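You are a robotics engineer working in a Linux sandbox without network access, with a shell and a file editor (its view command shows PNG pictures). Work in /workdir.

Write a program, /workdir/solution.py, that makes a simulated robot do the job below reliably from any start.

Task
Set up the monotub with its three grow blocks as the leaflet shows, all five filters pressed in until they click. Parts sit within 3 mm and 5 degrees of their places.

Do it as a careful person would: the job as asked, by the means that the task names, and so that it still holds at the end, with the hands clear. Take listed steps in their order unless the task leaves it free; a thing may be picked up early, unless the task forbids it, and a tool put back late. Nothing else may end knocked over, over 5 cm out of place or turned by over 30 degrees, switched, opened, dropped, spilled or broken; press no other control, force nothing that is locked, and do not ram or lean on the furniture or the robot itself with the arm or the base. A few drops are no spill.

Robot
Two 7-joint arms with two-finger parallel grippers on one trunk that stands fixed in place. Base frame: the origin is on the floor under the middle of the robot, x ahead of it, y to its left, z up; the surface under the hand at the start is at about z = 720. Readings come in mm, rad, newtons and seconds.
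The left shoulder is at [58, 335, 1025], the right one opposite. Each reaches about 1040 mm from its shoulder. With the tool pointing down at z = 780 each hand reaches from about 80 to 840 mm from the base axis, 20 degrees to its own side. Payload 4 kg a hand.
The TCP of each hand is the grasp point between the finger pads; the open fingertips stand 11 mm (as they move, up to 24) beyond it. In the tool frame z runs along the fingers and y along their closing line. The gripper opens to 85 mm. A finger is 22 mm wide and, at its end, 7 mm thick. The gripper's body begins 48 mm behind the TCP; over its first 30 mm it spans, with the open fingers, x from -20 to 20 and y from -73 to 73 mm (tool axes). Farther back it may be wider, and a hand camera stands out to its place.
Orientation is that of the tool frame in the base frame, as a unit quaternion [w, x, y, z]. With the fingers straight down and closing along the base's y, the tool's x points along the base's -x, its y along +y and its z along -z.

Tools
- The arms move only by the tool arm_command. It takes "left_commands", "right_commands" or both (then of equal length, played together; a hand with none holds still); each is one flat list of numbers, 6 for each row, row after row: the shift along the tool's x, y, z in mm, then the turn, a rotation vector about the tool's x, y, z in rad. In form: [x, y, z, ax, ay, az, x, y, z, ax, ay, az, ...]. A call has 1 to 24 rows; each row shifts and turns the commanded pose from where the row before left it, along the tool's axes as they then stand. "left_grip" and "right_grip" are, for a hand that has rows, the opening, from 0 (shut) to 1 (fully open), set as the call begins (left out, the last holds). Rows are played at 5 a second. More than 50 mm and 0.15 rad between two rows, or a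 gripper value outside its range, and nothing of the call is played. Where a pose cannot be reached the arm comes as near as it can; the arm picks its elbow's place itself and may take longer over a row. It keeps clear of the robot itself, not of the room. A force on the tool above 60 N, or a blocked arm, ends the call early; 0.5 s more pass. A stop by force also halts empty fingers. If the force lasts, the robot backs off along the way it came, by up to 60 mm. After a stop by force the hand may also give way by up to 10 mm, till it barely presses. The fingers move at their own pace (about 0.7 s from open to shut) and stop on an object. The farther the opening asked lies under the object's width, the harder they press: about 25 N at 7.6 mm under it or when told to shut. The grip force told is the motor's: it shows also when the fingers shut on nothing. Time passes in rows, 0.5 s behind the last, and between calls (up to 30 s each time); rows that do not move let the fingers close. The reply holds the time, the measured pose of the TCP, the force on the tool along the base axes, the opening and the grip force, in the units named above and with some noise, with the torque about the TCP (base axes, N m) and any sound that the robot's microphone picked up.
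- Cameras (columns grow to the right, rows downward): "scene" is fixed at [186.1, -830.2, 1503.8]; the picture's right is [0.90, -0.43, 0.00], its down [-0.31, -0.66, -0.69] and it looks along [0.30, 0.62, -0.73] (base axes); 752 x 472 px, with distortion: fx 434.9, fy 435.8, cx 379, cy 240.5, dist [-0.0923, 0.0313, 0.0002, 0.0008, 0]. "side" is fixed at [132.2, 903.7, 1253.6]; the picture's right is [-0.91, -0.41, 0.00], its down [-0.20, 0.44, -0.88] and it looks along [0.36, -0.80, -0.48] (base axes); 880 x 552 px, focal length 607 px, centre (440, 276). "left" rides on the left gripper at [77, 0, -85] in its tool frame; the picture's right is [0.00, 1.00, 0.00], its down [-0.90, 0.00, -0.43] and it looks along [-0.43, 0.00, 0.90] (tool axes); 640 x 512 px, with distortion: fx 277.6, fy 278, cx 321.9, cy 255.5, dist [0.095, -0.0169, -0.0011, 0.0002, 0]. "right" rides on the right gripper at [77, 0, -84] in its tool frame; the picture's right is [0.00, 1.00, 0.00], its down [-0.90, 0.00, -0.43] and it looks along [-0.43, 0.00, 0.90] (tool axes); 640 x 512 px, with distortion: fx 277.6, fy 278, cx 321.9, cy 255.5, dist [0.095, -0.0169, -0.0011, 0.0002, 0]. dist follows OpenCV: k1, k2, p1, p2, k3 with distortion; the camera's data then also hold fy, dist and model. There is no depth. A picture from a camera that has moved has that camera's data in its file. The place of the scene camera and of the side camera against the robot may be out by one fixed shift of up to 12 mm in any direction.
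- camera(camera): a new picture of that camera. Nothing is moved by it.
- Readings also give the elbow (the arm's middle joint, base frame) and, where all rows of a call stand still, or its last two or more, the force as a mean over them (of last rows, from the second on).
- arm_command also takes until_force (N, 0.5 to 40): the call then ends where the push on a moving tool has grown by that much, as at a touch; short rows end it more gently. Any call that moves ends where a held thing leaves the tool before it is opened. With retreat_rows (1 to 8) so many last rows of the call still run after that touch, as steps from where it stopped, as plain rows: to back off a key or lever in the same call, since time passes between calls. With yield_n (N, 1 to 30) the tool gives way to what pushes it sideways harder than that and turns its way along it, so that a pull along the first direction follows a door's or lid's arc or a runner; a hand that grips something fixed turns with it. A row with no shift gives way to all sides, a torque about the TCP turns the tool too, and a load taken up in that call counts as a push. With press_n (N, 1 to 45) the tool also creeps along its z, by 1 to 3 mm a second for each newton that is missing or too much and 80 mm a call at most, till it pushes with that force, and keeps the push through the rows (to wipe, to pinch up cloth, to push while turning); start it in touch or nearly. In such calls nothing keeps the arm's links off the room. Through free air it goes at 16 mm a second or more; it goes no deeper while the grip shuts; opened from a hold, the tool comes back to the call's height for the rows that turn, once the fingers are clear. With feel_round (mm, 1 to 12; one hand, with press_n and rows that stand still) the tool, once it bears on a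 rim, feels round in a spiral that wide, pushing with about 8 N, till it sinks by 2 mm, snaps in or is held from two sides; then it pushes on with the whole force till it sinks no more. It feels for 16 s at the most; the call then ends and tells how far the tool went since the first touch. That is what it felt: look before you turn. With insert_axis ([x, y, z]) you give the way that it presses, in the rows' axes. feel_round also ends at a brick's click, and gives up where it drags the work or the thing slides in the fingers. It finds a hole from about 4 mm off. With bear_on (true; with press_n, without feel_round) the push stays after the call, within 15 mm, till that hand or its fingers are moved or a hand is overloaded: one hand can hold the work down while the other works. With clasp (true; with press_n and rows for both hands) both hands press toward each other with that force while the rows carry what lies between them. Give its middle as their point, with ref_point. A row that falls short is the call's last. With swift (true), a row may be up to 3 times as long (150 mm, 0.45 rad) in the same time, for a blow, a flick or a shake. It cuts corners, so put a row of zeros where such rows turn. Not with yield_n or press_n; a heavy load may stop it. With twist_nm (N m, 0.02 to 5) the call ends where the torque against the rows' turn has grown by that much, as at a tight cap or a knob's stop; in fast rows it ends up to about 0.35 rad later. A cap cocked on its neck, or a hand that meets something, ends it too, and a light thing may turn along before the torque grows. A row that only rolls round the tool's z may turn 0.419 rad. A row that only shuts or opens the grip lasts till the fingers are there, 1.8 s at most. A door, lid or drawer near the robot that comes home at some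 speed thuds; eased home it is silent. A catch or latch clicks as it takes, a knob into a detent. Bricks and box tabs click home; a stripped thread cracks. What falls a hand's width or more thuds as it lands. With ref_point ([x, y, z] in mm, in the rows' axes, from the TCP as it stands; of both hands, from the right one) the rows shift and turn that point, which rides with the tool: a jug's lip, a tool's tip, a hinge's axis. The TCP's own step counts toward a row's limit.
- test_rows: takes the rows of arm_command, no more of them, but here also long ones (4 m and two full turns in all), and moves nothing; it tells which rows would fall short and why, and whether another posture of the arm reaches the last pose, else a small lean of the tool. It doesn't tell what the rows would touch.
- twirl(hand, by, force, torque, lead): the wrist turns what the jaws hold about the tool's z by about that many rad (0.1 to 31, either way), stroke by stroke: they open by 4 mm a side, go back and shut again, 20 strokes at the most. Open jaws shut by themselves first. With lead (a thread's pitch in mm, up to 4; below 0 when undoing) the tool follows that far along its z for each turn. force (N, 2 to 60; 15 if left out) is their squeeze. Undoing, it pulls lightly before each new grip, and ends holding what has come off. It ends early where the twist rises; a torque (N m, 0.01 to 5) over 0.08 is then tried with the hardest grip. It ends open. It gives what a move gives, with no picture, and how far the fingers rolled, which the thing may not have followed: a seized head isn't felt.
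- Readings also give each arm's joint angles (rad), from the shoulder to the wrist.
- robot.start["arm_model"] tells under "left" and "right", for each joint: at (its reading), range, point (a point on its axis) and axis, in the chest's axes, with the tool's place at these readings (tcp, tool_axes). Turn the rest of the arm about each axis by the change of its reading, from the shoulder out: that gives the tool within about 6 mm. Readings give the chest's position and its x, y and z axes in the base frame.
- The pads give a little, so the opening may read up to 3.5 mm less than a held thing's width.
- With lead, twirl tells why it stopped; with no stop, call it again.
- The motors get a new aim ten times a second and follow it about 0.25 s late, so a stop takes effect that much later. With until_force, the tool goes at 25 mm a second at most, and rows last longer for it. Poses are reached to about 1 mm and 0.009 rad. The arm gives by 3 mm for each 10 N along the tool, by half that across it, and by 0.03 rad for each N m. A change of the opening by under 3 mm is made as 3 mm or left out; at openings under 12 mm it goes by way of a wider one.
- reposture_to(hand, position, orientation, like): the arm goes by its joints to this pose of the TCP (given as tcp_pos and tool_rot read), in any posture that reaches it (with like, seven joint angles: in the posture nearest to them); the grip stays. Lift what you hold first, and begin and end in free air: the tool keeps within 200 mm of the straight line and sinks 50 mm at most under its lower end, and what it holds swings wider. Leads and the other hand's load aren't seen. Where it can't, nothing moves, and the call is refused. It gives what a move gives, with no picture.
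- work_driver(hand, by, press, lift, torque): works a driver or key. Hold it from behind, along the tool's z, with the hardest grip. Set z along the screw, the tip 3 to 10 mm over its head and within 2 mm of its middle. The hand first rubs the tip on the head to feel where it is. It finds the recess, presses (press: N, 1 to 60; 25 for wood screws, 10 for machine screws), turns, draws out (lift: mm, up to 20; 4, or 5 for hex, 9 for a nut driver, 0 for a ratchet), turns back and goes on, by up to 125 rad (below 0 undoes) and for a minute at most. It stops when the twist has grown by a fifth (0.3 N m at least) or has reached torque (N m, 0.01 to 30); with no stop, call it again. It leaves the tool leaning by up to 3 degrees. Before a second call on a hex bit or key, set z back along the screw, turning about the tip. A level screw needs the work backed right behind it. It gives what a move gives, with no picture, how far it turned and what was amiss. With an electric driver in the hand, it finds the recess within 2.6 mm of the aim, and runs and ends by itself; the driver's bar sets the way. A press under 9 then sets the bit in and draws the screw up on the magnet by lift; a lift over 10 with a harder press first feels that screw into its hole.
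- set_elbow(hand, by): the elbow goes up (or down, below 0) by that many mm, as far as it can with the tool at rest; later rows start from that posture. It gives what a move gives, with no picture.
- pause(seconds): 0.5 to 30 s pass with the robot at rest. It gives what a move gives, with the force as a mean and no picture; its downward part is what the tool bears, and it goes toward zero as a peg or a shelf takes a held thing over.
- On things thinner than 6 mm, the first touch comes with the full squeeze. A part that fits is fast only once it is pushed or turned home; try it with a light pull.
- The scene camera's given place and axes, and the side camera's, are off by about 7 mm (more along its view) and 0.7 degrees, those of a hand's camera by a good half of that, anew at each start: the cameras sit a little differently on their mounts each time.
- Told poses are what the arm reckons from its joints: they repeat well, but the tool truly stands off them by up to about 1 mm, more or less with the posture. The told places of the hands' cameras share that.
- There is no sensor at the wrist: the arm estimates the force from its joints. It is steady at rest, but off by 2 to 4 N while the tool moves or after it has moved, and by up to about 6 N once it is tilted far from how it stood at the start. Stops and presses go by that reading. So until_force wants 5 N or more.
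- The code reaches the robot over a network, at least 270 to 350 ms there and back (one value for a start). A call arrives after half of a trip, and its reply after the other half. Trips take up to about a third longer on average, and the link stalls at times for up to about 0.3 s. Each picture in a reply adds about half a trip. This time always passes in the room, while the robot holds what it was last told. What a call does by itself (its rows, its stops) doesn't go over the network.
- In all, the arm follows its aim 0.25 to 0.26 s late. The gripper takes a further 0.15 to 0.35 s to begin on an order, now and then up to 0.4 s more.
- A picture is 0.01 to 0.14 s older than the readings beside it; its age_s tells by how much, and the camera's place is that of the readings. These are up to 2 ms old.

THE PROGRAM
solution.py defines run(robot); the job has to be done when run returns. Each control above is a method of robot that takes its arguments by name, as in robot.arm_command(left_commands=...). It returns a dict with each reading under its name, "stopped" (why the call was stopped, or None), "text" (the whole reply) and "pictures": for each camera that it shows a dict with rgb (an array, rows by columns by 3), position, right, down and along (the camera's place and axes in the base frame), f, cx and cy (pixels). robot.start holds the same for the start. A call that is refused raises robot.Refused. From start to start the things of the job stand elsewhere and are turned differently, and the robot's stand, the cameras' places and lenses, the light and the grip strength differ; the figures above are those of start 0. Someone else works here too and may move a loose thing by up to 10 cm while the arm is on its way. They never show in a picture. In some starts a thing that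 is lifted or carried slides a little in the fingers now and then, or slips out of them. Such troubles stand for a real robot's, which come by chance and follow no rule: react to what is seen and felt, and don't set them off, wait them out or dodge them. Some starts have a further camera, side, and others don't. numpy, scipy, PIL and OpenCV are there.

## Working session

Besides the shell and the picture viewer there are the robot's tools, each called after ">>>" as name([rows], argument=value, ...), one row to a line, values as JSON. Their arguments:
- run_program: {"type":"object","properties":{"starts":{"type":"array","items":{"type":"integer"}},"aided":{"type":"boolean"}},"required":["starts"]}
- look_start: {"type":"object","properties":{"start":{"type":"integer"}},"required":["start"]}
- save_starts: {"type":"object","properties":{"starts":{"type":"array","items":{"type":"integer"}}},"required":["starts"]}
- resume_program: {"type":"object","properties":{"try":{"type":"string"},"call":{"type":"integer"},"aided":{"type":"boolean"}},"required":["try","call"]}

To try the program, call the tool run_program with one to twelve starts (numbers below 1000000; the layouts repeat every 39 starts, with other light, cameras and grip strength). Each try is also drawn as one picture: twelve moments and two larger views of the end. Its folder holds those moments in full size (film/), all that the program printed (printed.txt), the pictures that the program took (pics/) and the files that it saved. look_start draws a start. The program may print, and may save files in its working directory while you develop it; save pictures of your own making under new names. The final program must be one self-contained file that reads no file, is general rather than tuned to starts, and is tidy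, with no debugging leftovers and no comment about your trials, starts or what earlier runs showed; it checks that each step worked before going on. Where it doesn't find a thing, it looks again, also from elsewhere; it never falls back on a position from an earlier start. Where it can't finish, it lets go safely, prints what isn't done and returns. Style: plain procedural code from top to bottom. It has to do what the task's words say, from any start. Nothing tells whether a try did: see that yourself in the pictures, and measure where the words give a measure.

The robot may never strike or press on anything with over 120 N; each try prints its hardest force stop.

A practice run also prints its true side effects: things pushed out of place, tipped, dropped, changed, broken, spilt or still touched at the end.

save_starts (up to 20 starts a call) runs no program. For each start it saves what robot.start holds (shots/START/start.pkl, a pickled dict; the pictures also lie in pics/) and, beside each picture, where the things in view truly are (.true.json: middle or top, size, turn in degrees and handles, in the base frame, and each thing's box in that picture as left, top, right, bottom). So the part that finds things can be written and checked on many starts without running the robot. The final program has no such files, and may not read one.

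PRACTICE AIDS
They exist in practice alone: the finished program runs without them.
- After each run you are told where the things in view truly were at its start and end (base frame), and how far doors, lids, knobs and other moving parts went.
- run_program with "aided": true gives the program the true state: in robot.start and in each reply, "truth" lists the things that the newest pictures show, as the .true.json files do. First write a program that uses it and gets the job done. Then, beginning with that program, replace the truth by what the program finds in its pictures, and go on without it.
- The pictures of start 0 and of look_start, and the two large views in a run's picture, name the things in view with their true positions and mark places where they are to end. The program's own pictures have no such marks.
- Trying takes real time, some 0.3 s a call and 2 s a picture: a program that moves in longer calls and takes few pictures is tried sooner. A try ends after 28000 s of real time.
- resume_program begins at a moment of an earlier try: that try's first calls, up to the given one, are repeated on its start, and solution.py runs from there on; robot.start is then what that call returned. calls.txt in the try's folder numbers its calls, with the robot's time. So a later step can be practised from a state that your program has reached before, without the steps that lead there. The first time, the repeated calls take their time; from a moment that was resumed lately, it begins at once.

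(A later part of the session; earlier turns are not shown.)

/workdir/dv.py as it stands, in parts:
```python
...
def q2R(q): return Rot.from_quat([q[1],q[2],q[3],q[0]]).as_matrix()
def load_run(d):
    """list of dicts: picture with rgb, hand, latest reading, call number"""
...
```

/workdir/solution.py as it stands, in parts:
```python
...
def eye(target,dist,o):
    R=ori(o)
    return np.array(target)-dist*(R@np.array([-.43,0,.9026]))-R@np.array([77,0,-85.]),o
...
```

View /workdir/runs/009_start0/film.png

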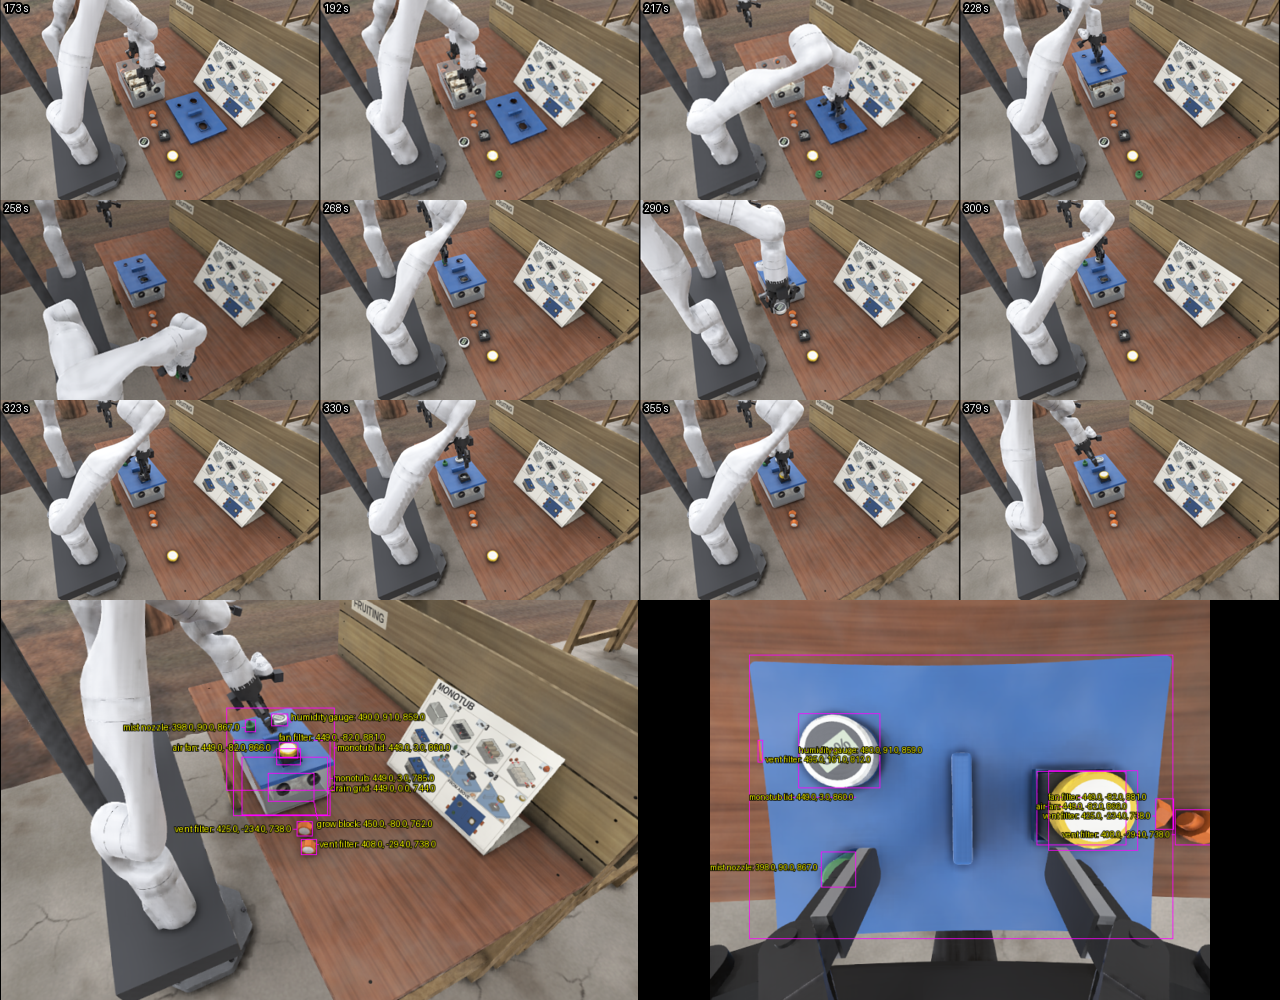

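```bash
cd /workdir && cat > tmp/t1.py <<'EOF'
from dv import *
for s in (0,1,2,5,17,30):
    st=pickle.load(open(f'shots/{s}/start.pkl','rb'))
    for h in ('left','right'):
        p=st['pictures'][h]; R=q2R(st[h+'_tool_rot'])
        print(s,h,R.T@(np.array(p['position'])-st[h+'_tcp_pos']),R.T@np.array(p['along']),R.T@np.array(p['right']),p['f'],p['fy'],p['cx'],p['cy'],p['dist'])
print({k:v for k,v in p.items() if k!='rgb'}); print(list(p['along']))
P,log=load_run('runs/009_start0')
print(log[3][2]['text']); 
for p in P[:30]:
    if p['hand']=='right':
        r=p['reading']; R=q2R(r['right_tool_rot']); print(p['file'][-13:],np.array(p['position'])-R@[76.85,0,-84.8]-r['right_tcp_pos'],r['right_tcp_pos'],p.get('age_s'))
EOF
python3 tmp/t1.py; python3 - <<'EOF'
import cv2,numpy as np
ims=[cv2.imread(f'/workdir/runs/009_start0/pics/{n:03d}_right.png') for n in (164,171,175,194,203,208,216,224,229,245,250,266)]
cv2.imwrite('/workdir/tmp/a.png',cv2.resize(np.vstack([np.hstack(ims[i:i+4]) for i in (0,4,8)]),None,fx=.75,fy=.75,interpolation=cv2.INTER_AREA))
EOF
```

```text
0 left [ 77.602  -0.945 -84.7  ] [-0.431  0.001  0.903] [-0.001  1.    -0.001] 277.6 278.0 321.9 255.5 [ 0.095 -0.017 -0.001  0.     0.   ]
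0 right [ 76.6    -0.147 -85.   ] [-0.432  0.001  0.902] [-0.001  1.    -0.001] 277.6 278.0 321.9 255.5 [ 0.095 -0.017 -0.001  0.     0.   ]
1 left [ 76.6  -1.1 -84.6] [-0.43   0.001  0.903] [ 0.001  1.    -0.001] 277.6 278.0 321.9 255.5 [ 0.095 -0.017 -0.001  0.     0.   ]
1 right [ 76.7   0.4 -84.7] [-0.43   0.001  0.903] [-0.     1.    -0.002] 277.6 278.0 321.9 255.5 [ 0.095 -0.017 -0.001  0.     0.   ]
2 left [ 77.132   0.846 -85.054] [-0.429 -0.001  0.903] [0.001 1.    0.002] 277.6 278.0 321.9 255.5 [ 0.095 -0.017 -0.001  0.     0.   ]
2 right [ 77.232  -0.121 -84.955] [-0.429 -0.002  0.903] [0.    1.    0.002] 277.6 278.0 321.9 255.5 [ 0.095 -0.017 -0.001  0.     0.   ]
5 left [ 76.901  -0.577 -84.501] [-0.431 -0.     0.902] [-0.001  1.     0.   ] 277.6 278.0 321.9 255.5 [ 0.095 -0.017 -0.001  0.     0.   ]
5 right [ 76.93    0.054 -84.854] [-0.43   0.     0.903] [-0.001  1.    -0.001] 277.6 278.0 321.9 255.5 [ 0.095 -0.017 -0.001  0.     0.   ]
17 left [ 77.869  -0.3   -84.644] [-0.431 -0.001  0.902] [-0.001  1.     0.001] 277.6 278.0 321.9 255.5 [ 0.095 -0.017 -0.001  0.     0.   ]
17 right [ 76.401  -0.517 -84.999] [-0.43  -0.     0.903] [-0.001  1.    -0.   ] 277.6 278.0 321.9 255.5 [ 0.095 -0.017 -0.001  0.     0.   ]
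30 left [ 76.031  -0.5   -84.552] [-0.428 -0.001  0.904] [-0.     1.     0.001] 277.6 278.0 321.9 255.5 [ 0.095 -0.017 -0.001  0.     0.   ]
30 right [ 76.699   0.553 -85.   ] [-0.429 -0.001  0.903] [-0.001  1.     0.   ] 277.6 278.0 321.9 255.5 [ 0.095 -0.017 -0.001  0.     0.   ]
{'position': array([ 338.8, -196.2, 1169.1]), 'right': array([-0.001,  1.   , -0.   ]), 'down': array([0.903, 0.001, 0.429]), 'along': array([ 0.429,  0.   , -0.903]), 'f': 277.6, 'cx': 321.9, 'cy': 255.5, 'fy': 278.0, 'dist': array([ 0.095, -0.017, -0.001,  0.   ,  0.   ]), 'model': 'radial', 'age_s': 0.026}
[np.float64(0.4292), np.float64(0.0002), np.float64(-0.9033)]
t: 205.5
left_tcp_pos: [399.6, 379.5, 999.9]
left_tool_rot: [0.0, 1.0, -0.001, -0.002]
left_contact_force: [-1.1, 0.6, 0.5]
left_torque: [-0.09, -0.36, 0.11]
left_grip_width: 85.1
left_grip_force: 0.0
left_joint angles: [0.079, 0.136, 0.258, 1.871, -0.038, 1.141, 0.195]
left_elbow: [119.0, 331.1, 1441.2]
right_tcp_pos: [449.0, -139.9, 969.1]
right_tool_rot: [-0.003, 1.0, 0.004, 0.003]
right_contact_force: [2.2, -0.5, 0.5]
right_torque: [0.13, 0.37, 0.09]
right_grip_width: 42.8
right_grip_force: 0.0
right_joint angles: [0.407, 0.363, -0.059, 1.669, 0.021, 1.101, -0.464]
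right_elbow: [199.2, -276.1, 1417.8]
right joints allow a turn about the tool's z of: [3.665, -4.538]
chest position: [0.2, 0.1, 1024.8]
chest axes: [[1.0, 0.0, -0.0001], [0.0, 1.0, 0.0], [0.0001, 0.0, 1.0]]
164_right.png [ 0.214  0.16  -0.017] [630.2, -334.5, 912.6] 0.043
169_right.png [ 0.373 -0.085  0.345] [629.9, -333.5, 762.2] 0.05
171_right.png [ 0.573 -0.585  0.245] [629.8, -333.9, 942.3] 0.041
175_right.png [ 0.179  0.116 -0.151] [448.6, 3.1, 944.0] 0.028
179_right.png [0.179 0.016 0.149] [448.8, 3.1, 899.4] 0.036
182_right.png [ 0.349 -0.238  0.302] [448.6, 3.2, 882.1] 0.045
190_right.png [ 0.587 -0.538 -0.092] [449.1, 3.4, 993.2] 0.053
194_right.png [ 0.357 -0.592  0.063] [386.9, -586.3, 831.5] 0.033
200_right.png [ 0.25  -0.254  0.1  ] [386.9, -585.8, 1001.4] 0.043
203_right.png [ 0.25  -0.484  0.1  ] [398.6, 90.2, 945.6] 0.045
205_right.png [ 0.65  -0.484  0.5  ] [398.2, 90.7, 905.9] 0.034
208_right.png [ 0.65  -0.084  0.2  ] [398.5, 90.3, 886.5] 0.036
212_right.png [ 0.447 -0.216 -0.299] [398.3, 90.4, 966.5] 0.052
216_right.png [ 0.335 -0.388 -0.182] [317.5, -377.6, 824.6] 0.05
221_right.png [ 0.436 -0.427  0.136] [318.0, -376.5, 993.8] 0.031
224_right.png [ 0.557 -0.792  0.464] [490.3, 92.1, 938.0] 0.028
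226_right.png [0.457 0.008 0.264] [490.7, 91.3, 898.6] 0.036
229_right.png [ 0.257 -0.192  0.264] [491.1, 91.7, 880.2] 0.048
```

View /workdir/tmp/a.png

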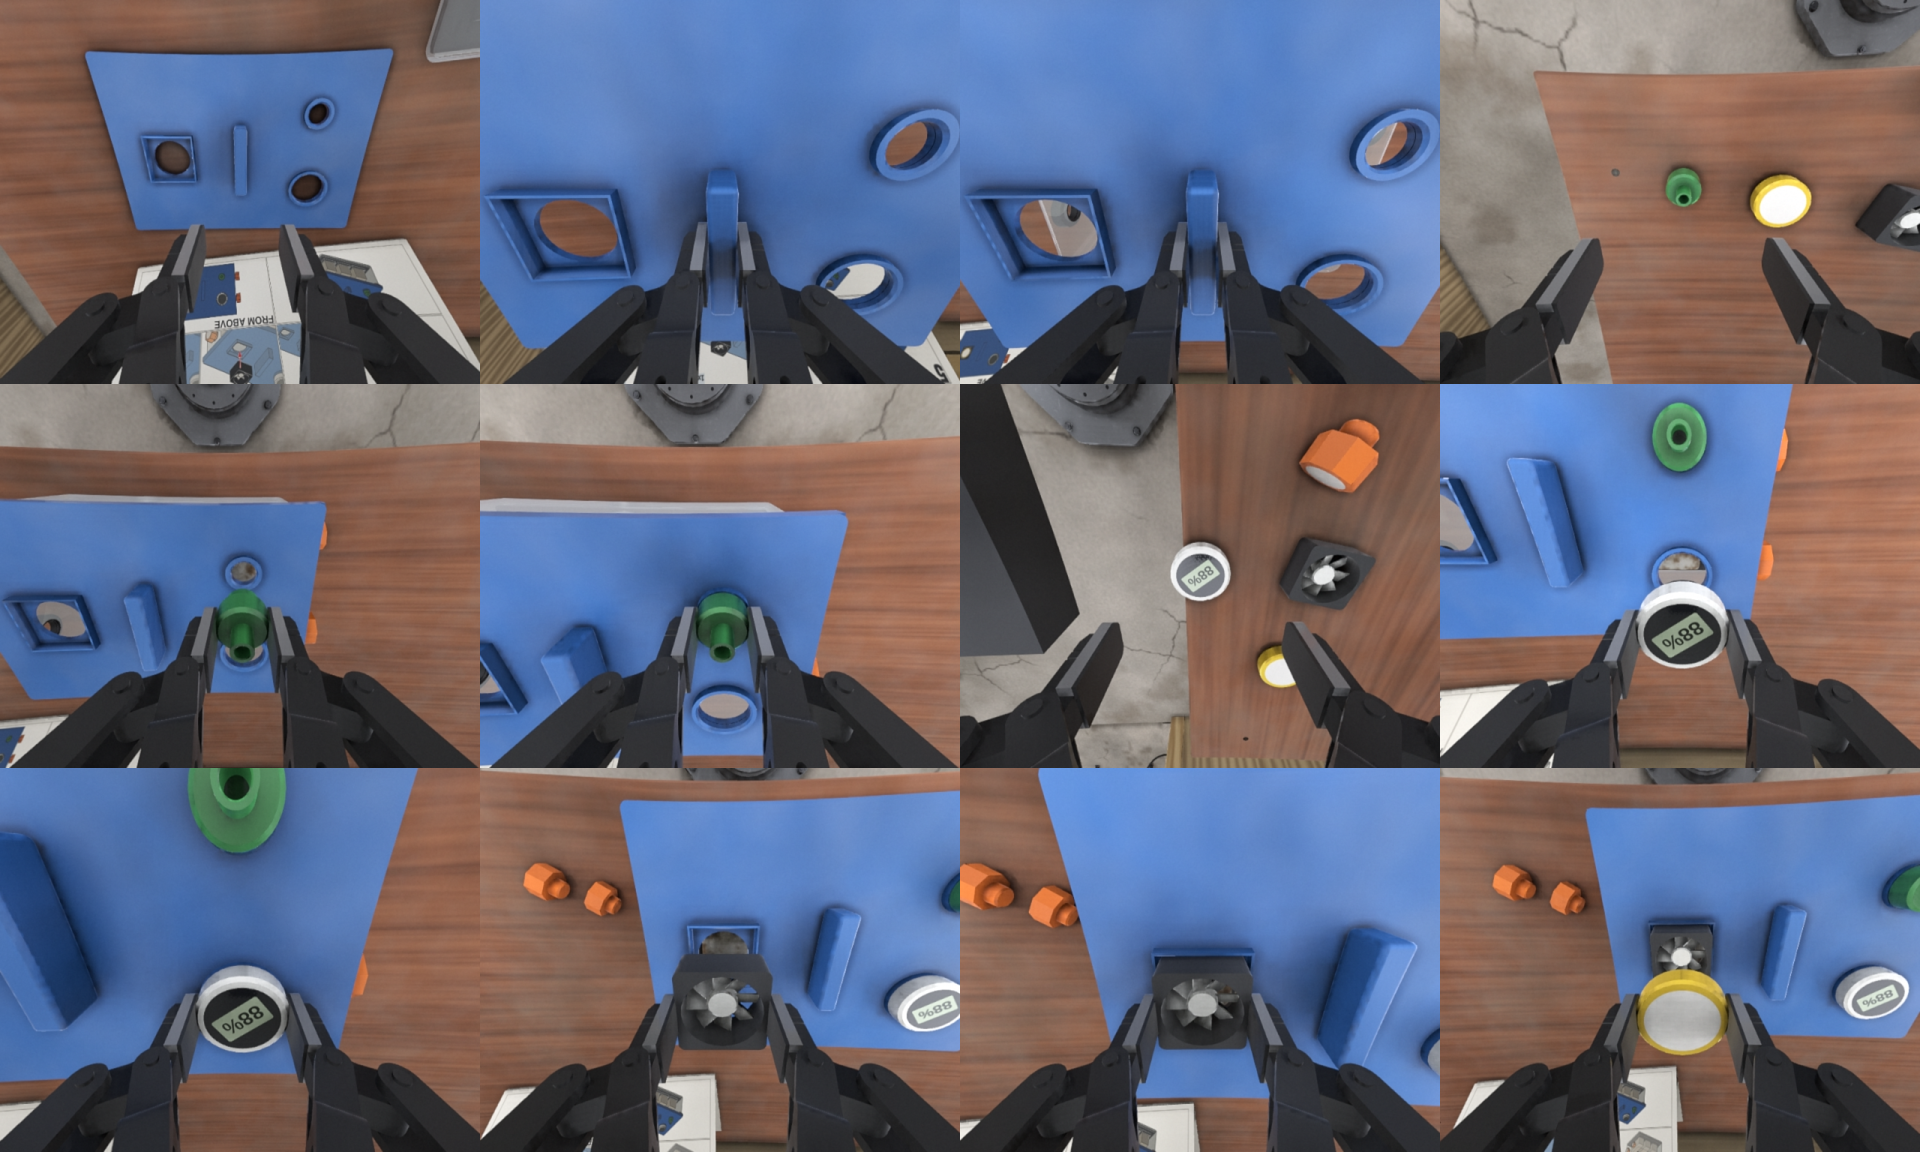

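```bash
cd /workdir && cat > src/a_base.py <<'EOF'
"""Sets up the monotub with two arms, guided by the two hand cameras.

Lengths are in mm and angles in degrees. A pose is a 4 x 4 matrix, in the base frame unless said
otherwise. Each part has its own frame in the middle of its underside, with z up as it sits in the
finished kit.
"""
from types import SimpleNamespace as Record

import cv2
import numpy as np
from numpy.linalg import inv, norm
from scipy.spatial.transform import Rotation

TABLE = 720.0
HANDS = ('left', 'right')
OTHER = {'left': 'right', 'right': 'left'}
SIDE = {'left': 1, 'right': -1}
SHOULDER = {hand: np.array([58.0, 335.0 * SIDE[hand], 1025.0]) for hand in HANDS}
UPPER_ARM, FOREARM, WRIST_TO_TCP = 421.0, 314.0, 309.0
NEAREST, FARTHEST = 256.0, 726.0    # shoulder to wrist
OPEN = 85.0
UP = np.array([0.0, 0.0, 1.0])

BOT = Record()    # the robot and its latest readings
KIT = Record()    # what is known of the things on the table


# ---------------------------------------------------------------- poses

def at(x=0.0, y=0.0, z=0.0):
    pose = np.eye(4)
    pose[:3, 3] = x, y, z
    return pose


def turn(vector):
    pose = np.eye(4)
    pose[:3, :3] = cv2.Rodrigues(np.radians(np.array(vector, float)))[0]
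    return pose


def rx(angle):
    return turn([angle, 0, 0])


def ry(angle):
    return turn([0, angle, 0])


def rz(angle):
    return turn([0, 0, angle])


def about(point, rotation):
    return at(*point) @ rotation @ at(*-np.array(point))


def raised(pose, height):
    return at(z=height) @ pose


def carry(pose, points):
    return np.asarray(points, float) @ pose[:3, :3].T + pose[:3, 3]


def unit(vectors):
    return vectors / np.maximum(norm(vectors, axis=-1, keepdims=True), 1e-9)


def apart(a, b):
    """The distance and the angle between two poses."""
    cosine = (np.trace(a[:3, :3].T @ b[:3, :3]) - 1) / 2
    return norm(a[:3, 3] - b[:3, 3]), np.degrees(np.arccos(np.clip(cosine, -1, 1)))


def heading(vector):
    return np.degrees(np.arctan2(vector[1], vector[0]))


def pointing(yaw, pitch=0.0, roll=0.0):
    """The tool pointing down. At yaw 0 its camera is on the robot's side; pitch raises the camera."""
    return rz(yaw) @ ry(pitch) @ rx(roll) @ ry(180)


# ---------------------------------------------------------------- moving the arms

def wrist_of(pose):
    return pose[:3, 3] - WRIST_TO_TCP * pose[:3, 2]


def tool_angles(hand, pose, twist=0.0):
    """Yaw, pitch and roll of the tool, the yaw counted through the range of the last joint."""
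    level = (pose @ ry(180))[:3, :3]
    middle = heading(wrist_of(pose) - SHOULDER[hand]) + SIDE[hand] * (180 - twist)
    yaw = middle + (heading(level[:, 0]) - middle + 180) % 360 - 180
    return np.array([yaw, -np.degrees(np.arcsin(level[2, 0])), heading(level[2, :0:-1])])


def within_reach(hand, pose):
    """The pose, drawn in level toward the shoulder if the arm is too short for it."""
    line = wrist_of(pose) - SHOULDER[hand]
    excess = norm(line[:2]) - np.sqrt(max((FARTHEST + 4) ** 2 - line[2] ** 2, 1))
    return at(*(-max(excess, 0) * unit(line[:2]))) @ pose


def rows_through(hand, poses, step):
    """Rows for arm_command that lead from where the hand is through the poses."""
    last = BOT.tool[hand]
    twist = np.degrees(BOT.reply[hand + '_joint angles'][6])
    place, angles = last[:3, 3], tool_angles(hand, last, twist)
    rows = []
    for pose in poses:
        shift = pose[:3, 3] - place
        swing = tool_angles(hand, pose) - angles
        if apart(pose, last)[1] < 10 and abs(swing[0]) > 180:
            swing[0] -= 360 * np.sign(swing[0])
        count = int(max(norm(shift) / step, np.abs(swing).sum() / 8)) + 1
        for share in np.arange(1, count + 1) / count:
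            here = within_reach(hand, at(*(place + share * shift)) @ pointing(*(angles + share * swing)))
            row = inv(last) @ here
            rows.append([*row[:3, 3], *Rotation.from_matrix(row[:3, :3]).as_rotvec()])
            last = here
        place, angles = pose[:3, 3], angles + swing
    return rows


def keep(reply):
    BOT.reply = reply
    for hand in HANDS:
        w, x, y, z = reply[hand + '_tool_rot']
        BOT.tool[hand] = at(*reply[hand + '_tcp_pos'])
        BOT.tool[hand][:3, :3] = Rotation.from_quat([x, y, z, w]).as_matrix()


def move(ways, opening=None, step=40.0, rest=1, **options):
    """Moves each hand named in ways through its poses. Tells whether the move ran to its end."""
    rows = {hand: rows_through(hand, poses, step) for hand, poses in ways.items()}
    count = max(len(some) for some in rows.values()) + rest
    if opening is not None:
        options.update({hand + '_grip': float(np.clip(opening / OPEN, 0, 1)) for hand in ways})
    for first in range(0, count, 24):
        for hand, some in rows.items():
            some = (some + [[0.0] * 6] * count)[first:min(first + 24, count)]
            options[hand + '_commands'] = [float(value) for row in some for value in row]
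        keep(BOT.robot.arm_command(**options))
        if BOT.reply['stopped']:
            return False
    return True


def viewpoint(place, yaw, pitch):
    """The tool pose that puts the hand's camera at a place."""
    return at(*place) @ pointing(yaw, pitch) @ at(-77, 0, 85)


EOF
cat > tmp/s1.py <<'EOF'
def run(robot):
    BOT.robot, BOT.tool = robot, {}
    keep(robot.start)
    for place, yaw, pitch in (((560, 480, 1150), 180, 5), ((720, 270, 1150), 180, 30)):
        move({h: [viewpoint(place * np.array([1, SIDE[h], 1]), SIDE[h] * yaw, pitch)] for h in HANDS}, rest=2)
        for h in HANDS: robot.camera(camera=h)
    for h in HANDS:
        g = OTHER[h]
        move({h: [viewpoint((560, 90 * SIDE[h], 1170), SIDE[h] * 90, 20)], g: [at(380, 500 * SIDE[g], 1020) @ pointing(180 * SIDE[g])]}, rest=2)
        robot.camera(camera=h)
EOF
cat src/a_base.py tmp/s1.py devlog.py > solution.py; python3 -c "
from solution import *
BOT.tool={}
import pickle
keep(pickle.load(open('shots/0/start.pkl','rb')))
for h in HANDS:
  print(tool_angles(h,BOT.tool[h],np.degrees(BOT.reply[h+'_joint angles'][6])), tool_angles(h,at(500,0,900)@pointing(200,10,-7)))
"
```

```text
[ 1.14591521e-01 -7.01670930e-15  0.00000000e+00] [200.  10.  -7.]
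[ 1.14591521e-01 -7.01670930e-15  0.00000000e+00] [-160.   10.   -7.]
```

>>> run_program(starts=[39,40,41,42,43,44,45,46,47,48,49,50], aided=true)

```text
start 39: the program ran to its end; ended at 20 s after 11 calls; force stops 0; side effects: none; picture: runs/010_start39/film.png
truly, at the start (base frame, mm): monotub middle [450.0, 0.0, 785.0], turned -90.0 degrees; drain grid middle [756.0, 162.0, 740.0], turned 58.0 degrees; grow block middle [412.0, 497.0, 750.0], turned 166.0 degrees; grow block middle [574.0, 477.0, 750.0], turned -55.0 degrees; grow block middle [448.0, 364.0, 750.0], turned -91.0 degrees; monotub lid middle [629.0, -335.0, 740.0], turned -94.0 degrees; humidity gauge middle [316.0, -377.0, 733.0], turned -142.0 degrees; mist nozzle middle [386.0, -586.0, 742.0], turned -163.0 degrees; air fan middle [421.0, -381.0, 732.0], turned 77.0 degrees; vent filter middle [410.0, 236.0, 738.0], turned -24.0 degrees; vent filter middle [398.0, 183.0, 738.0], turned -22.0 degrees; vent filter middle [408.0, -294.0, 738.0], turned -58.0 degrees; vent filter middle [425.0, -234.0, 738.0], turned -60.0 degrees; fan filter middle [405.0, -496.0, 729.0], turned 117.0 degrees
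truly, at the end (base frame, mm): monotub middle [450.0, 0.0, 785.0], turned -90.0 degrees; drain grid middle [756.0, 162.0, 740.0], turned 58.0 degrees; grow block middle [412.0, 497.0, 750.0], turned 166.0 degrees; grow block middle [574.0, 477.0, 750.0], turned -55.0 degrees; grow block middle [448.0, 364.0, 750.0], turned -91.0 degrees; monotub lid middle [629.0, -335.0, 740.0], turned -94.0 degrees; humidity gauge middle [316.0, -377.0, 733.0], turned -142.0 degrees; mist nozzle middle [386.0, -586.0, 742.0], turned -163.0 degrees; air fan middle [421.0, -381.0, 732.0], turned 77.0 degrees; vent filter middle [410.0, 236.0, 738.0], turned -24.0 degrees; vent filter middle [398.0, 183.0, 738.0], turned -22.0 degrees; vent filter middle [408.0, -294.0, 738.0], turned -58.0 degrees; vent filter middle [425.0, -234.0, 738.0], turned -60.0 degrees; fan filter middle [405.0, -496.0, 729.0], turned 117.0 degrees; leaflet middle [888.0, -300.0, 853.0], turned -86.0 degrees
cpu 0.9 calls 11

start 40: the program ran to its end; ended at 21 s after 11 calls; force stops 0; side effects: none; picture: runs/010_start40/film.png
truly, at the start (base frame, mm): monotub middle [450.0, -100.0, 785.0], turned -90.0 degrees; drain grid middle [779.0, 31.0, 740.0], turned -84.0 degrees; grow block middle [401.0, 495.0, 750.0], turned -104.0 degrees; grow block middle [673.0, 344.0, 750.0], turned -93.0 degrees; grow block middle [651.0, 470.0, 750.0], turned -119.0 degrees; monotub lid middle [626.0, -465.0, 740.0], turned -88.0 degrees; humidity gauge middle [661.0, -181.0, 733.0], turned 91.0 degrees; mist nozzle middle [374.0, -613.0, 742.0], turned -33.0 degrees; air fan middle [447.0, -712.0, 732.0], turned -120.0 degrees; vent filter middle [402.0, 123.0, 738.0], turned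 -42.0 degrees; vent filter middle [521.0, 90.0, 738.0], turned -12.0 degrees; vent filter middle [368.0, -366.0, 738.0], turned -20.0 degrees; vent filter middle [480.0, -326.0, 738.0], turned -37.0 degrees; fan filter middle [437.0, -481.0, 729.0], turned -168.0 degrees
truly, at the end (base frame, mm): monotub middle [450.0, -100.0, 785.0], turned -90.0 degrees; drain grid middle [779.0, 31.0, 740.0], turned -84.0 degrees; grow block middle [401.0, 495.0, 750.0], turned -104.0 degrees; grow block middle [673.0, 344.0, 750.0], turned -93.0 degrees; grow block middle [651.0, 470.0, 750.0], turned -119.0 degrees; monotub lid middle [626.0, -465.0, 740.0], turned -88.0 degrees; humidity gauge middle [661.0, -181.0, 733.0], turned 91.0 degrees; mist nozzle middle [374.0, -613.0, 742.0], turned -33.0 degrees; air fan middle [447.0, -712.0, 732.0], turned -120.0 degrees; vent filter middle [402.0, 123.0, 738.0], turned -42.0 degrees; vent filter middle [521.0, 90.0, 738.0], turned -12.0 degrees; vent filter middle [368.0, -366.0, 738.0], turned -20.0 degrees; vent filter middle [480.0, -326.0, 738.0], turned -37.0 degrees; fan filter middle [437.0, -481.0, 729.0], turned -168.0 degrees
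cpu 0.8 calls 11

start 41: the program ran to its end; ended at 21 s after 11 calls; force stops 0; side effects: none; picture: runs/010_start41/film.png
truly, at the start (base frame, mm): monotub middle [592.0, 101.0, 785.0], turned 3.0 degrees; drain grid middle [906.0, 401.0, 740.0], turned -107.0 degrees; grow block middle [532.0, 549.0, 750.0], turned -93.0 degrees; grow block middle [514.0, 688.0, 750.0], turned 86.0 degrees; grow block middle [546.0, 456.0, 750.0], turned 89.0 degrees; monotub lid middle [730.0, -214.0, 740.0], turned 95.0 degrees; humidity gauge middle [462.0, -335.0, 733.0], turned -179.0 degrees; mist nozzle middle [577.0, -484.0, 742.0], turned -159.0 degrees; air fan middle [646.0, -520.0, 732.0], turned -13.0 degrees; vent filter middle [518.0, 344.0, 738.0], turned -34.0 degrees; vent filter middle [609.0, 308.0, 738.0], turned -1.0 degrees; vent filter middle [495.0, -106.0, 738.0], turned -60.0 degrees; vent filter middle [558.0, -177.0, 738.0], turned -54.0 degrees; fan filter middle [536.0, -290.0, 729.0], turned 80.0 degrees
truly, at the end (base frame, mm): monotub middle [592.0, 101.0, 785.0], turned 3.0 degrees; drain grid middle [906.0, 401.0, 740.0], turned -107.0 degrees; grow block middle [532.0, 549.0, 750.0], turned -93.0 degrees; grow block middle [514.0, 688.0, 750.0], turned 86.0 degrees; grow block middle [546.0, 456.0, 750.0], turned 89.0 degrees; monotub lid middle [730.0, -214.0, 740.0], turned 95.0 degrees; humidity gauge middle [462.0, -335.0, 733.0], turned -179.0 degrees; mist nozzle middle [577.0, -484.0, 742.0], turned -159.0 degrees; air fan middle [646.0, -520.0, 732.0], turned -13.0 degrees; vent filter middle [518.0, 344.0, 738.0], turned -34.0 degrees; vent filter middle [609.0, 308.0, 738.0], turned -1.0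 degrees; vent filter middle [495.0, -106.0, 738.0], turned -60.0 degrees; vent filter middle [558.0, -177.0, 738.0], turned -54.0 degrees; fan filter middle [536.0, -290.0, 729.0], turned 80.0 degrees
cpu 0.8 calls 11

start 42: the program ran to its end; ended at 21 s after 11 calls; force stops 0; side effects: none; picture: runs/010_start42/film.png
truly, at the start (base frame, mm): monotub middle [602.0, -98.0, 785.0], turned -161.0 degrees; drain grid middle [765.0, 297.0, 740.0], turned 107.0 degrees; grow block middle [525.0, 556.0, 750.0], turned -17.0 degrees; grow block middle [521.0, 356.0, 750.0], turned -1.0 degrees; grow block middle [390.0, 348.0, 750.0], turned 2.0 degrees; monotub lid middle [674.0, -428.0, 740.0], turned -93.0 degrees; humidity gauge middle [484.0, -408.0, 733.0], turned 69.0 degrees; mist nozzle middle [488.0, -610.0, 742.0], turned -167.0 degrees; air fan middle [436.0, -513.0, 732.0], turned -96.0 degrees; vent filter middle [573.0, 130.0, 738.0], turned -29.0 degrees; vent filter middle [412.0, 109.0, 738.0], turned -41.0 degrees; vent filter middle [473.0, -335.0, 738.0], turned -36.0 degrees; vent filter middle [518.0, -287.0, 738.0], turned -33.0 degrees; fan filter middle [381.0, -346.0, 729.0], turned 78.0 degrees
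truly, at the end (base frame, mm): monotub middle [602.0, -98.0, 785.0], turned -161.0 degrees; drain grid middle [765.0, 297.0, 740.0], turned 107.0 degrees; grow block middle [525.0, 556.0, 750.0], turned -17.0 degrees; grow block middle [521.0, 356.0, 750.0], turned -1.0 degrees; grow block middle [390.0, 348.0, 750.0], turned 2.0 degrees; monotub lid middle [674.0, -428.0, 740.0], turned -93.0 degrees; humidity gauge middle [484.0, -408.0, 733.0], turned 69.0 degrees; mist nozzle middle [488.0, -610.0, 742.0], turned -167.0 degrees; air fan middle [436.0, -513.0, 732.0], turned -96.0 degrees; vent filter middle [573.0, 130.0, 738.0], turned -29.0 degrees; vent filter middle [412.0, 109.0, 738.0], turned -41.0 degrees; vent filter middle [473.0, -335.0, 738.0], turned -36.0 degrees; vent filter middle [518.0, -287.0, 738.0], turned -33.0 degrees; fan filter middle [381.0, -346.0, 729.0], turned 78.0 degrees
cpu 0.7 calls 11

start 43: the program ran to its end; ended at 22 s after 11 calls; force stops 0; side effects: none; picture: runs/010_start43/film.png
truly, at the start (base frame, mm): monotub middle [459.0, -216.0, 785.0], turned 82.0 degrees; drain grid middle [687.0, 139.0, 740.0], turned 120.0 degrees; grow block middle [446.0, 306.0, 750.0], turned -97.0 degrees; grow block middle [505.0, 413.0, 750.0], turned 79.0 degrees; grow block middle [414.0, 185.0, 750.0], turned 143.0 degrees; monotub lid middle [634.0, -566.0, 740.0], turned -88.0 degrees; humidity gauge middle [706.0, -299.0, 733.0], turned 160.0 degrees; mist nozzle middle [459.0, -505.0, 742.0], turned -110.0 degrees; air fan middle [471.0, -766.0, 732.0], turned -166.0 degrees; vent filter middle [389.0, 58.0, 738.0], turned -42.0 degrees; vent filter middle [393.0, -12.0, 738.0], turned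 -39.0 degrees; vent filter middle [422.0, -410.0, 738.0], turned -23.0 degrees; vent filter middle [486.0, -442.0, 738.0], turned -19.0 degrees; fan filter middle [328.0, -429.0, 729.0], turned -7.0 degrees
truly, at the end (base frame, mm): monotub middle [459.0, -216.0, 785.0], turned 82.0 degrees; drain grid middle [687.0, 139.0, 740.0], turned 120.0 degrees; grow block middle [446.0, 306.0, 750.0], turned -97.0 degrees; grow block middle [505.0, 413.0, 750.0], turned 79.0 degrees; grow block middle [414.0, 185.0, 750.0], turned 143.0 degrees; monotub lid middle [634.0, -566.0, 740.0], turned -88.0 degrees; humidity gauge middle [706.0, -299.0, 733.0], turned 160.0 degrees; mist nozzle middle [459.0, -505.0, 742.0], turned -110.0 degrees; air fan middle [471.0, -766.0, 732.0], turned -166.0 degrees; vent filter middle [389.0, 58.0, 738.0], turned -42.0 degrees; vent filter middle [393.0, -12.0, 738.0], turned -39.0 degrees; vent filter middle [422.0, -410.0, 738.0], turned -23.0 degrees; vent filter middle [486.0, -442.0, 738.0], turned -19.0 degrees; fan filter middle [328.0, -429.0, 729.0], turned -7.0 degrees
cpu 0.8 calls 11

start 44: the program ran to its end; ended at 21 s after 11 calls; force stops 0; side effects: none; picture: runs/010_start44/film.png
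truly, at the start (base frame, mm): monotub middle [546.0, -52.0, 785.0], turned 163.0 degrees; drain grid middle [614.0, 277.0, 740.0], turned -11.0 degrees; grow block middle [433.0, 553.0, 750.0], turned -91.0 degrees; grow block middle [343.0, 400.0, 750.0], turned -167.0 degrees; grow block middle [355.0, 250.0, 750.0], turned -65.0 degrees; monotub lid middle [583.0, -450.0, 740.0], turned -90.0 degrees; humidity gauge middle [442.0, -662.0, 733.0], turned -155.0 degrees; mist nozzle middle [310.0, -544.0, 742.0], turned -63.0 degrees; air fan middle [384.0, -556.0, 732.0], turned -70.0 degrees; vent filter middle [294.0, 137.0, 738.0], turned -21.0 degrees; vent filter middle [328.0, 24.0, 738.0], turned -13.0 degrees; vent filter middle [346.0, -387.0, 738.0], turned -34.0 degrees; vent filter middle [474.0, -261.0, 738.0], turned -45.0 degrees; fan filter middle [312.0, -465.0, 729.0], turned -6.0 degrees; leaflet middle [826.0, -448.0, 853.0], turned -87.0 degrees
truly, at the end (base frame, mm): monotub middle [546.0, -52.0, 785.0], turned 163.0 degrees; drain grid middle [614.0, 277.0, 740.0], turned -11.0 degrees; grow block middle [433.0, 553.0, 750.0], turned -91.0 degrees; grow block middle [343.0, 400.0, 750.0], turned -167.0 degrees; grow block middle [355.0, 250.0, 750.0], turned -65.0 degrees; monotub lid middle [583.0, -450.0, 740.0], turned -90.0 degrees; humidity gauge middle [442.0, -662.0, 733.0], turned -155.0 degrees; mist nozzle middle [310.0, -544.0, 742.0], turned -63.0 degrees; air fan middle [384.0, -556.0, 732.0], turned -70.0 degrees; vent filter middle [294.0, 137.0, 738.0], turned -21.0 degrees; vent filter middle [328.0, 24.0, 738.0], turned -13.0 degrees; vent filter middle [346.0, -387.0, 738.0], turned -34.0 degrees; vent filter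 middle [474.0, -261.0, 738.0], turned -45.0 degrees; fan filter middle [312.0, -465.0, 729.0], turned -6.0 degrees
cpu 0.7 calls 11

start 45: the program ran to its end; ended at 21 s after 11 calls; force stops 0; side effects: none; picture: runs/010_start45/film.png
truly, at the start (base frame, mm): monotub middle [550.0, 50.0, 785.0], turned -90.0 degrees; drain grid middle [789.0, 407.0, 740.0], turned 117.0 degrees; grow block middle [504.0, 639.0, 750.0], turned -158.0 degrees; grow block middle [522.0, 511.0, 750.0], turned -90.0 degrees; grow block middle [514.0, 414.0, 750.0], turned -76.0 degrees; monotub lid middle [731.0, -269.0, 740.0], turned -91.0 degrees; humidity gauge middle [747.0, -20.0, 733.0], turned -6.0 degrees; mist nozzle middle [455.0, -135.0, 742.0], turned 141.0 degrees; air fan middle [524.0, -309.0, 732.0], turned -145.0 degrees; vent filter middle [485.0, 329.0, 738.0], turned -3.0 degrees; vent filter middle [556.0, 313.0, 738.0], turned -47.0 degrees; vent filter middle [517.0, -232.0, 738.0], turned -17.0 degrees; vent filter middle [527.0, -167.0, 738.0], turned -14.0 degrees; fan filter middle [437.0, -259.0, 729.0], turned 67.0 degrees
truly, at the end (base frame, mm): monotub middle [550.0, 50.0, 785.0], turned -90.0 degrees; drain grid middle [789.0, 407.0, 740.0], turned 117.0 degrees; grow block middle [504.0, 639.0, 750.0], turned -158.0 degrees; grow block middle [522.0, 511.0, 750.0], turned -90.0 degrees; grow block middle [514.0, 414.0, 750.0], turned -76.0 degrees; monotub lid middle [731.0, -269.0, 740.0], turned -91.0 degrees; humidity gauge middle [747.0, -20.0, 733.0], turned -6.0 degrees; mist nozzle middle [455.0, -135.0, 742.0], turned 141.0 degrees; air fan middle [524.0, -309.0, 732.0], turned -145.0 degrees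; vent filter middle [485.0, 329.0, 738.0], turned -3.0 degrees; vent filter middle [556.0, 313.0, 738.0], turned -47.0 degrees; vent filter middle [517.0, -232.0, 738.0], turned -17.0 degrees; vent filter middle [527.0, -167.0, 738.0], turned -14.0 degrees; fan filter middle [437.0, -259.0, 729.0], turned 67.0 degrees
cpu 0.6 calls 11

start 46: the program ran to its end; ended at 21 s after 11 calls; force stops 0; side effects: none; picture: runs/010_start46/film.png
truly, at the start (base frame, mm): monotub middle [488.0, -102.0, 785.0], turned 116.0 degrees; drain grid middle [639.0, 295.0, 740.0], turned 133.0 degrees; grow block middle [372.0, 426.0, 750.0], turned -91.0 degrees; grow block middle [359.0, 316.0, 750.0], turned -96.0 degrees; grow block middle [366.0, 222.0, 750.0], turned -90.0 degrees; monotub lid middle [578.0, -447.0, 740.0], turned -89.0 degrees; humidity gauge middle [441.0, -718.0, 733.0], turned -45.0 degrees; mist nozzle middle [314.0, -308.0, 742.0], turned -86.0 degrees; air fan middle [405.0, -493.0, 732.0], turned 75.0 degrees; vent filter middle [326.0, 132.0, 738.0], turned -43.0 degrees; vent filter middle [419.0, 123.0, 738.0], turned -21.0 degrees; vent filter middle [354.0, -375.0, 738.0], turned -31.0 degrees; vent filter middle [411.0, -318.0, 738.0], turned -58.0 degrees; fan filter middle [302.0, -448.0, 729.0], turned -60.0 degrees; leaflet middle [835.0, -383.0, 853.0], turned -92.0 degrees
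truly, at the end (base frame, mm): monotub middle [488.0, -102.0, 785.0], turned 116.0 degrees; drain grid middle [639.0, 295.0, 740.0], turned 133.0 degrees; grow block middle [372.0, 426.0, 750.0], turned -91.0 degrees; grow block middle [359.0, 316.0, 750.0], turned -96.0 degrees; grow block middle [366.0, 222.0, 750.0], turned -90.0 degrees; monotub lid middle [578.0, -447.0, 740.0], turned -89.0 degrees; humidity gauge middle [441.0, -718.0, 733.0], turned -45.0 degrees; mist nozzle middle [314.0, -308.0, 742.0], turned -86.0 degrees; air fan middle [405.0, -493.0, 732.0], turned 75.0 degrees; vent filter middle [326.0, 132.0, 738.0], turned -43.0 degrees; vent filter middle [419.0, 123.0, 738.0], turned -21.0 degrees; vent filter middle [354.0, -375.0, 738.0], turned -31.0 degrees; vent filter middle [411.0, -318.0, 738.0], turned -58.0 degrees; fan filter middle [302.0, -448.0, 729.0], turned -60.0 degrees; leaflet middle [835.0, -383.0, 853.0], turned -92.0 degrees
cpu 0.8 calls 11

start 47: the program ran to its end; ended at 21 s after 11 calls; force stops 0; side effects: none; picture: runs/010_start47/film.png
truly, at the start (base frame, mm): monotub middle [594.0, 55.0, 785.0], turned -138.0 degrees; drain grid middle [716.0, 473.0, 740.0], turned -128.0 degrees; grow block middle [444.0, 627.0, 750.0], turned 48.0 degrees; grow block middle [430.0, 488.0, 750.0], turned -106.0 degrees; grow block middle [368.0, 379.0, 750.0], turned -86.0 degrees; monotub lid middle [661.0, -298.0, 740.0], turned -88.0 degrees; humidity gauge middle [374.0, -324.0, 733.0], turned -131.0 degrees; mist nozzle middle [463.0, -573.0, 742.0], turned -159.0 degrees; air fan middle [362.0, -490.0, 732.0], turned -166.0 degrees; vent filter middle [386.0, 282.0, 738.0], turned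 -44.0 degrees; vent filter middle [486.0, 271.0, 738.0], turned -14.0 degrees; vent filter middle [386.0, -219.0, 738.0], turned -3.0 degrees; vent filter middle [492.0, -175.0, 738.0], turned -54.0 degrees; fan filter middle [362.0, -114.0, 729.0], turned -30.0 degrees; leaflet middle [890.0, -222.0, 853.0], turned -92.0 degrees
truly, at the end (base frame, mm): monotub middle [594.0, 55.0, 785.0], turned -138.0 degrees; drain grid middle [716.0, 473.0, 740.0], turned -128.0 degrees; grow block middle [444.0, 627.0, 750.0], turned 48.0 degrees; grow block middle [430.0, 488.0, 750.0], turned -106.0 degrees; grow block middle [368.0, 379.0, 750.0], turned -86.0 degrees; monotub lid middle [661.0, -298.0, 740.0], turned -88.0 degrees; humidity gauge middle [374.0, -324.0, 733.0], turned -131.0 degrees; mist nozzle middle [463.0, -573.0, 742.0], turned -159.0 degrees; air fan middle [362.0, -490.0, 732.0], turned -166.0 degrees; vent filter middle [386.0, 282.0, 738.0], turned -44.0 degrees; vent filter middle [486.0, 271.0, 738.0], turned -14.0 degrees; vent filter middle [386.0, -219.0, 738.0], turned -3.0 degrees; vent filter middle [492.0, -175.0, 738.0], turned -54.0 degrees; fan filter middle [362.0, -114.0, 729.0], turned -30.0 degrees; leaflet middle [890.0, -222.0, 853.0], turned -92.0 degrees
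cpu 0.7 calls 11

start 48: the program ran to its end; ended at 21 s after 11 calls; force stops 0; side effects: none; picture: runs/010_start48/film.png
truly, at the start (base frame, mm): monotub middle [500.0, -100.0, 785.0], turned -90.0 degrees; drain grid middle [732.0, 231.0, 740.0], turned 171.0 degrees; grow block middle [557.0, 497.0, 750.0], turned -102.0 degrees; grow block middle [472.0, 376.0, 750.0], turned -99.0 degrees; grow block middle [451.0, 247.0, 750.0], turned -101.0 degrees; monotub lid middle [682.0, -449.0, 740.0], turned -89.0 degrees; humidity gauge middle [448.0, -423.0, 733.0], turned -157.0 degrees; mist nozzle middle [521.0, -299.0, 742.0], turned 148.0 degrees; air fan middle [527.0, -458.0, 732.0], turned -95.0 degrees; vent filter middle [519.0, 92.0, 738.0], turned -38.0 degrees; vent filter middle [435.0, 78.0, 738.0], turned -25.0 degrees; vent filter middle [410.0, -327.0, 738.0], turned -29.0 degrees; vent filter middle [521.0, -377.0, 738.0], turned -26.0 degrees; fan filter middle [517.0, -620.0, 729.0], turned -92.0 degrees
truly, at the end (base frame, mm): monotub middle [500.0, -100.0, 785.0], turned -90.0 degrees; drain grid middle [732.0, 231.0, 740.0], turned 171.0 degrees; grow block middle [557.0, 497.0, 750.0], turned -102.0 degrees; grow block middle [472.0, 376.0, 750.0], turned -99.0 degrees; grow block middle [451.0, 247.0, 750.0], turned -101.0 degrees; monotub lid middle [682.0, -449.0, 740.0], turned -89.0 degrees; humidity gauge middle [448.0, -423.0, 733.0], turned -157.0 degrees; mist nozzle middle [521.0, -299.0, 742.0], turned 148.0 degrees; air fan middle [527.0, -458.0, 732.0], turned -95.0 degrees; vent filter middle [519.0, 92.0, 738.0], turned -38.0 degrees; vent filter middle [435.0, 78.0, 738.0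], turned -25.0 degrees; vent filter middle [410.0, -327.0, 738.0], turned -29.0 degrees; vent filter middle [521.0, -377.0, 738.0], turned -26.0 degrees; fan filter middle [517.0, -620.0, 729.0], turned -92.0 degrees
cpu 0.8 calls 11

start 49: the program ran to its end; ended at 21 s after 11 calls; force stops 0; side effects: none; picture: runs/010_start49/film.png
truly, at the start (base frame, mm): monotub middle [450.0, 50.0, 785.0], turned -90.0 degrees; drain grid middle [765.0, 197.0, 740.0], turned -118.0 degrees; grow block middle [396.0, 599.0, 750.0], turned -101.0 degrees; grow block middle [495.0, 464.0, 750.0], turned -92.0 degrees; grow block middle [432.0, 374.0, 750.0], turned -86.0 degrees; monotub lid middle [631.0, -288.0, 740.0], turned -88.0 degrees; humidity gauge middle [423.0, -144.0, 733.0], turned -88.0 degrees; mist nozzle middle [588.0, -526.0, 742.0], turned 13.0 degrees; air fan middle [374.0, -314.0, 732.0], turned -6.0 degrees; vent filter middle [365.0, 293.0, 738.0], turned -11.0 degrees; vent filter middle [531.0, 271.0, 738.0], turned -7.0 degrees; vent filter middle [380.0, -215.0, 738.0], turned -45.0 degrees; vent filter middle [485.0, -193.0, 738.0], turned -22.0 degrees; fan filter middle [450.0, -271.0, 729.0], turned -86.0 degrees
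truly, at the end (base frame, mm): monotub middle [450.0, 50.0, 785.0], turned -90.0 degrees; drain grid middle [765.0, 197.0, 740.0], turned -118.0 degrees; grow block middle [396.0, 599.0, 750.0], turned -101.0 degrees; grow block middle [495.0, 464.0, 750.0], turned -92.0 degrees; grow block middle [432.0, 374.0, 750.0], turned -86.0 degrees; monotub lid middle [631.0, -288.0, 740.0], turned -88.0 degrees; humidity gauge middle [423.0, -144.0, 733.0], turned -88.0 degrees; mist nozzle middle [588.0, -526.0, 742.0], turned 13.0 degrees; air fan middle [374.0, -314.0, 732.0], turned -6.0 degrees; vent filter middle [365.0, 293.0, 738.0], turned -11.0 degrees; vent filter middle [531.0, 271.0, 738.0], turned -7.0 degrees; vent filter middle [380.0, -215.0, 738.0], turned -45.0 degrees; vent filter middle [485.0, -193.0, 738.0], turned -22.0 degrees; fan filter middle [450.0, -271.0, 729.0], turned -86.0 degrees; leaflet middle [857.0, -248.0, 853.0], turned -91.0 degrees
cpu 0.7 calls 11

start 50: the program ran to its end; ended at 21 s after 11 calls; force stops 0; side effects: none; picture: runs/010_start50/film.png
truly, at the start (base frame, mm): monotub middle [577.0, -108.0, 785.0], turned 103.0 degrees; drain grid middle [662.0, 368.0, 740.0], turned 120.0 degrees; grow block middle [359.0, 491.0, 750.0], turned -158.0 degrees; grow block middle [417.0, 313.0, 750.0], turned 90.0 degrees; grow block middle [397.0, 219.0, 750.0], turned -92.0 degrees; monotub lid middle [635.0, -489.0, 740.0], turned -92.0 degrees; humidity gauge middle [338.0, -447.0, 733.0], turned 79.0 degrees; mist nozzle middle [350.0, -281.0, 742.0], turned 17.0 degrees; air fan middle [399.0, -649.0, 732.0], turned -48.0 degrees; vent filter middle [420.0, 108.0, 738.0], turned -42.0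 degrees; vent filter middle [585.0, 143.0, 738.0], turned -53.0 degrees; vent filter middle [354.0, -337.0, 738.0], turned -37.0 degrees; vent filter middle [438.0, -332.0, 738.0], turned -27.0 degrees; fan filter middle [461.0, -439.0, 729.0], turned 162.0 degrees
truly, at the end (base frame, mm): monotub middle [577.0, -108.0, 785.0], turned 103.0 degrees; drain grid middle [662.0, 368.0, 740.0], turned 120.0 degrees; grow block middle [359.0, 491.0, 750.0], turned -158.0 degrees; grow block middle [417.0, 313.0, 750.0], turned 90.0 degrees; grow block middle [397.0, 219.0, 750.0], turned -92.0 degrees; monotub lid middle [635.0, -489.0, 740.0], turned -92.0 degrees; humidity gauge middle [338.0, -447.0, 733.0], turned 79.0 degrees; mist nozzle middle [350.0, -281.0, 742.0], turned 17.0 degrees; air fan middle [399.0, -649.0, 732.0], turned -48.0 degrees; vent filter middle [420.0, 108.0, 738.0], turned -42.0 degrees; vent filter middle [585.0, 143.0, 738.0], turned -53.0 degrees; vent filter middle [354.0, -337.0, 738.0], turned -37.0 degrees; vent filter middle [438.0, -332.0, 738.0], turned -27.0 degrees; fan filter middle [461.0, -439.0, 729.0], turned 162.0 degrees
cpu 0.7 calls 11
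```

```bash
ls /workdir/runs
```

```text
003_start0
004_start0
005_start0
006_start0
007_start0
008_start0
009_start0
010_start39
010_start40
010_start41
010_start42
010_start43
010_start44
010_start45
010_start46
010_start47
010_start48
010_start49
010_start50
```

```bash
cd /workdir && python3 - <<'EOF'
import cv2,numpy as np,glob
rows=[]
for s in (41,44):
    fs=sorted(glob.glob(f'runs/010_start{s}/pics/*.png')); print(fs)
    fs=[f for f in fs if f.endswith(('left.png','right.png'))]
    ims=[cv2.imread(f) for f in fs]
    rows+=[np.hstack(ims[:4]),np.hstack(ims[4:8])]
cv2.imwrite('tmp/a.png',cv2.resize(np.vstack(rows),None,fx=.72,fy=.72,interpolation=cv2.INTER_AREA))
EOF
```

```text
['runs/010_start41/pics/000_left.png', 'runs/010_start41/pics/000_right.png', 'runs/010_start41/pics/000_scene.png', 'runs/010_start41/pics/000_side.png', 'runs/010_start41/pics/004_left.png', 'runs/010_start41/pics/005_right.png', 'runs/010_start41/pics/008_left.png', 'runs/010_start41/pics/009_right.png', 'runs/010_start41/pics/012_left.png', 'runs/010_start41/pics/014_right.png']
['runs/010_start44/pics/000_left.png', 'runs/010_start44/pics/000_right.png', 'runs/010_start44/pics/000_scene.png', 'runs/010_start44/pics/000_side.png', 'runs/010_start44/pics/004_left.png', 'runs/010_start44/pics/005_right.png', 'runs/010_start44/pics/008_left.png', 'runs/010_start44/pics/009_right.png', 'runs/010_start44/pics/011_left.png', 'runs/010_start44/pics/014_right.png']
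```

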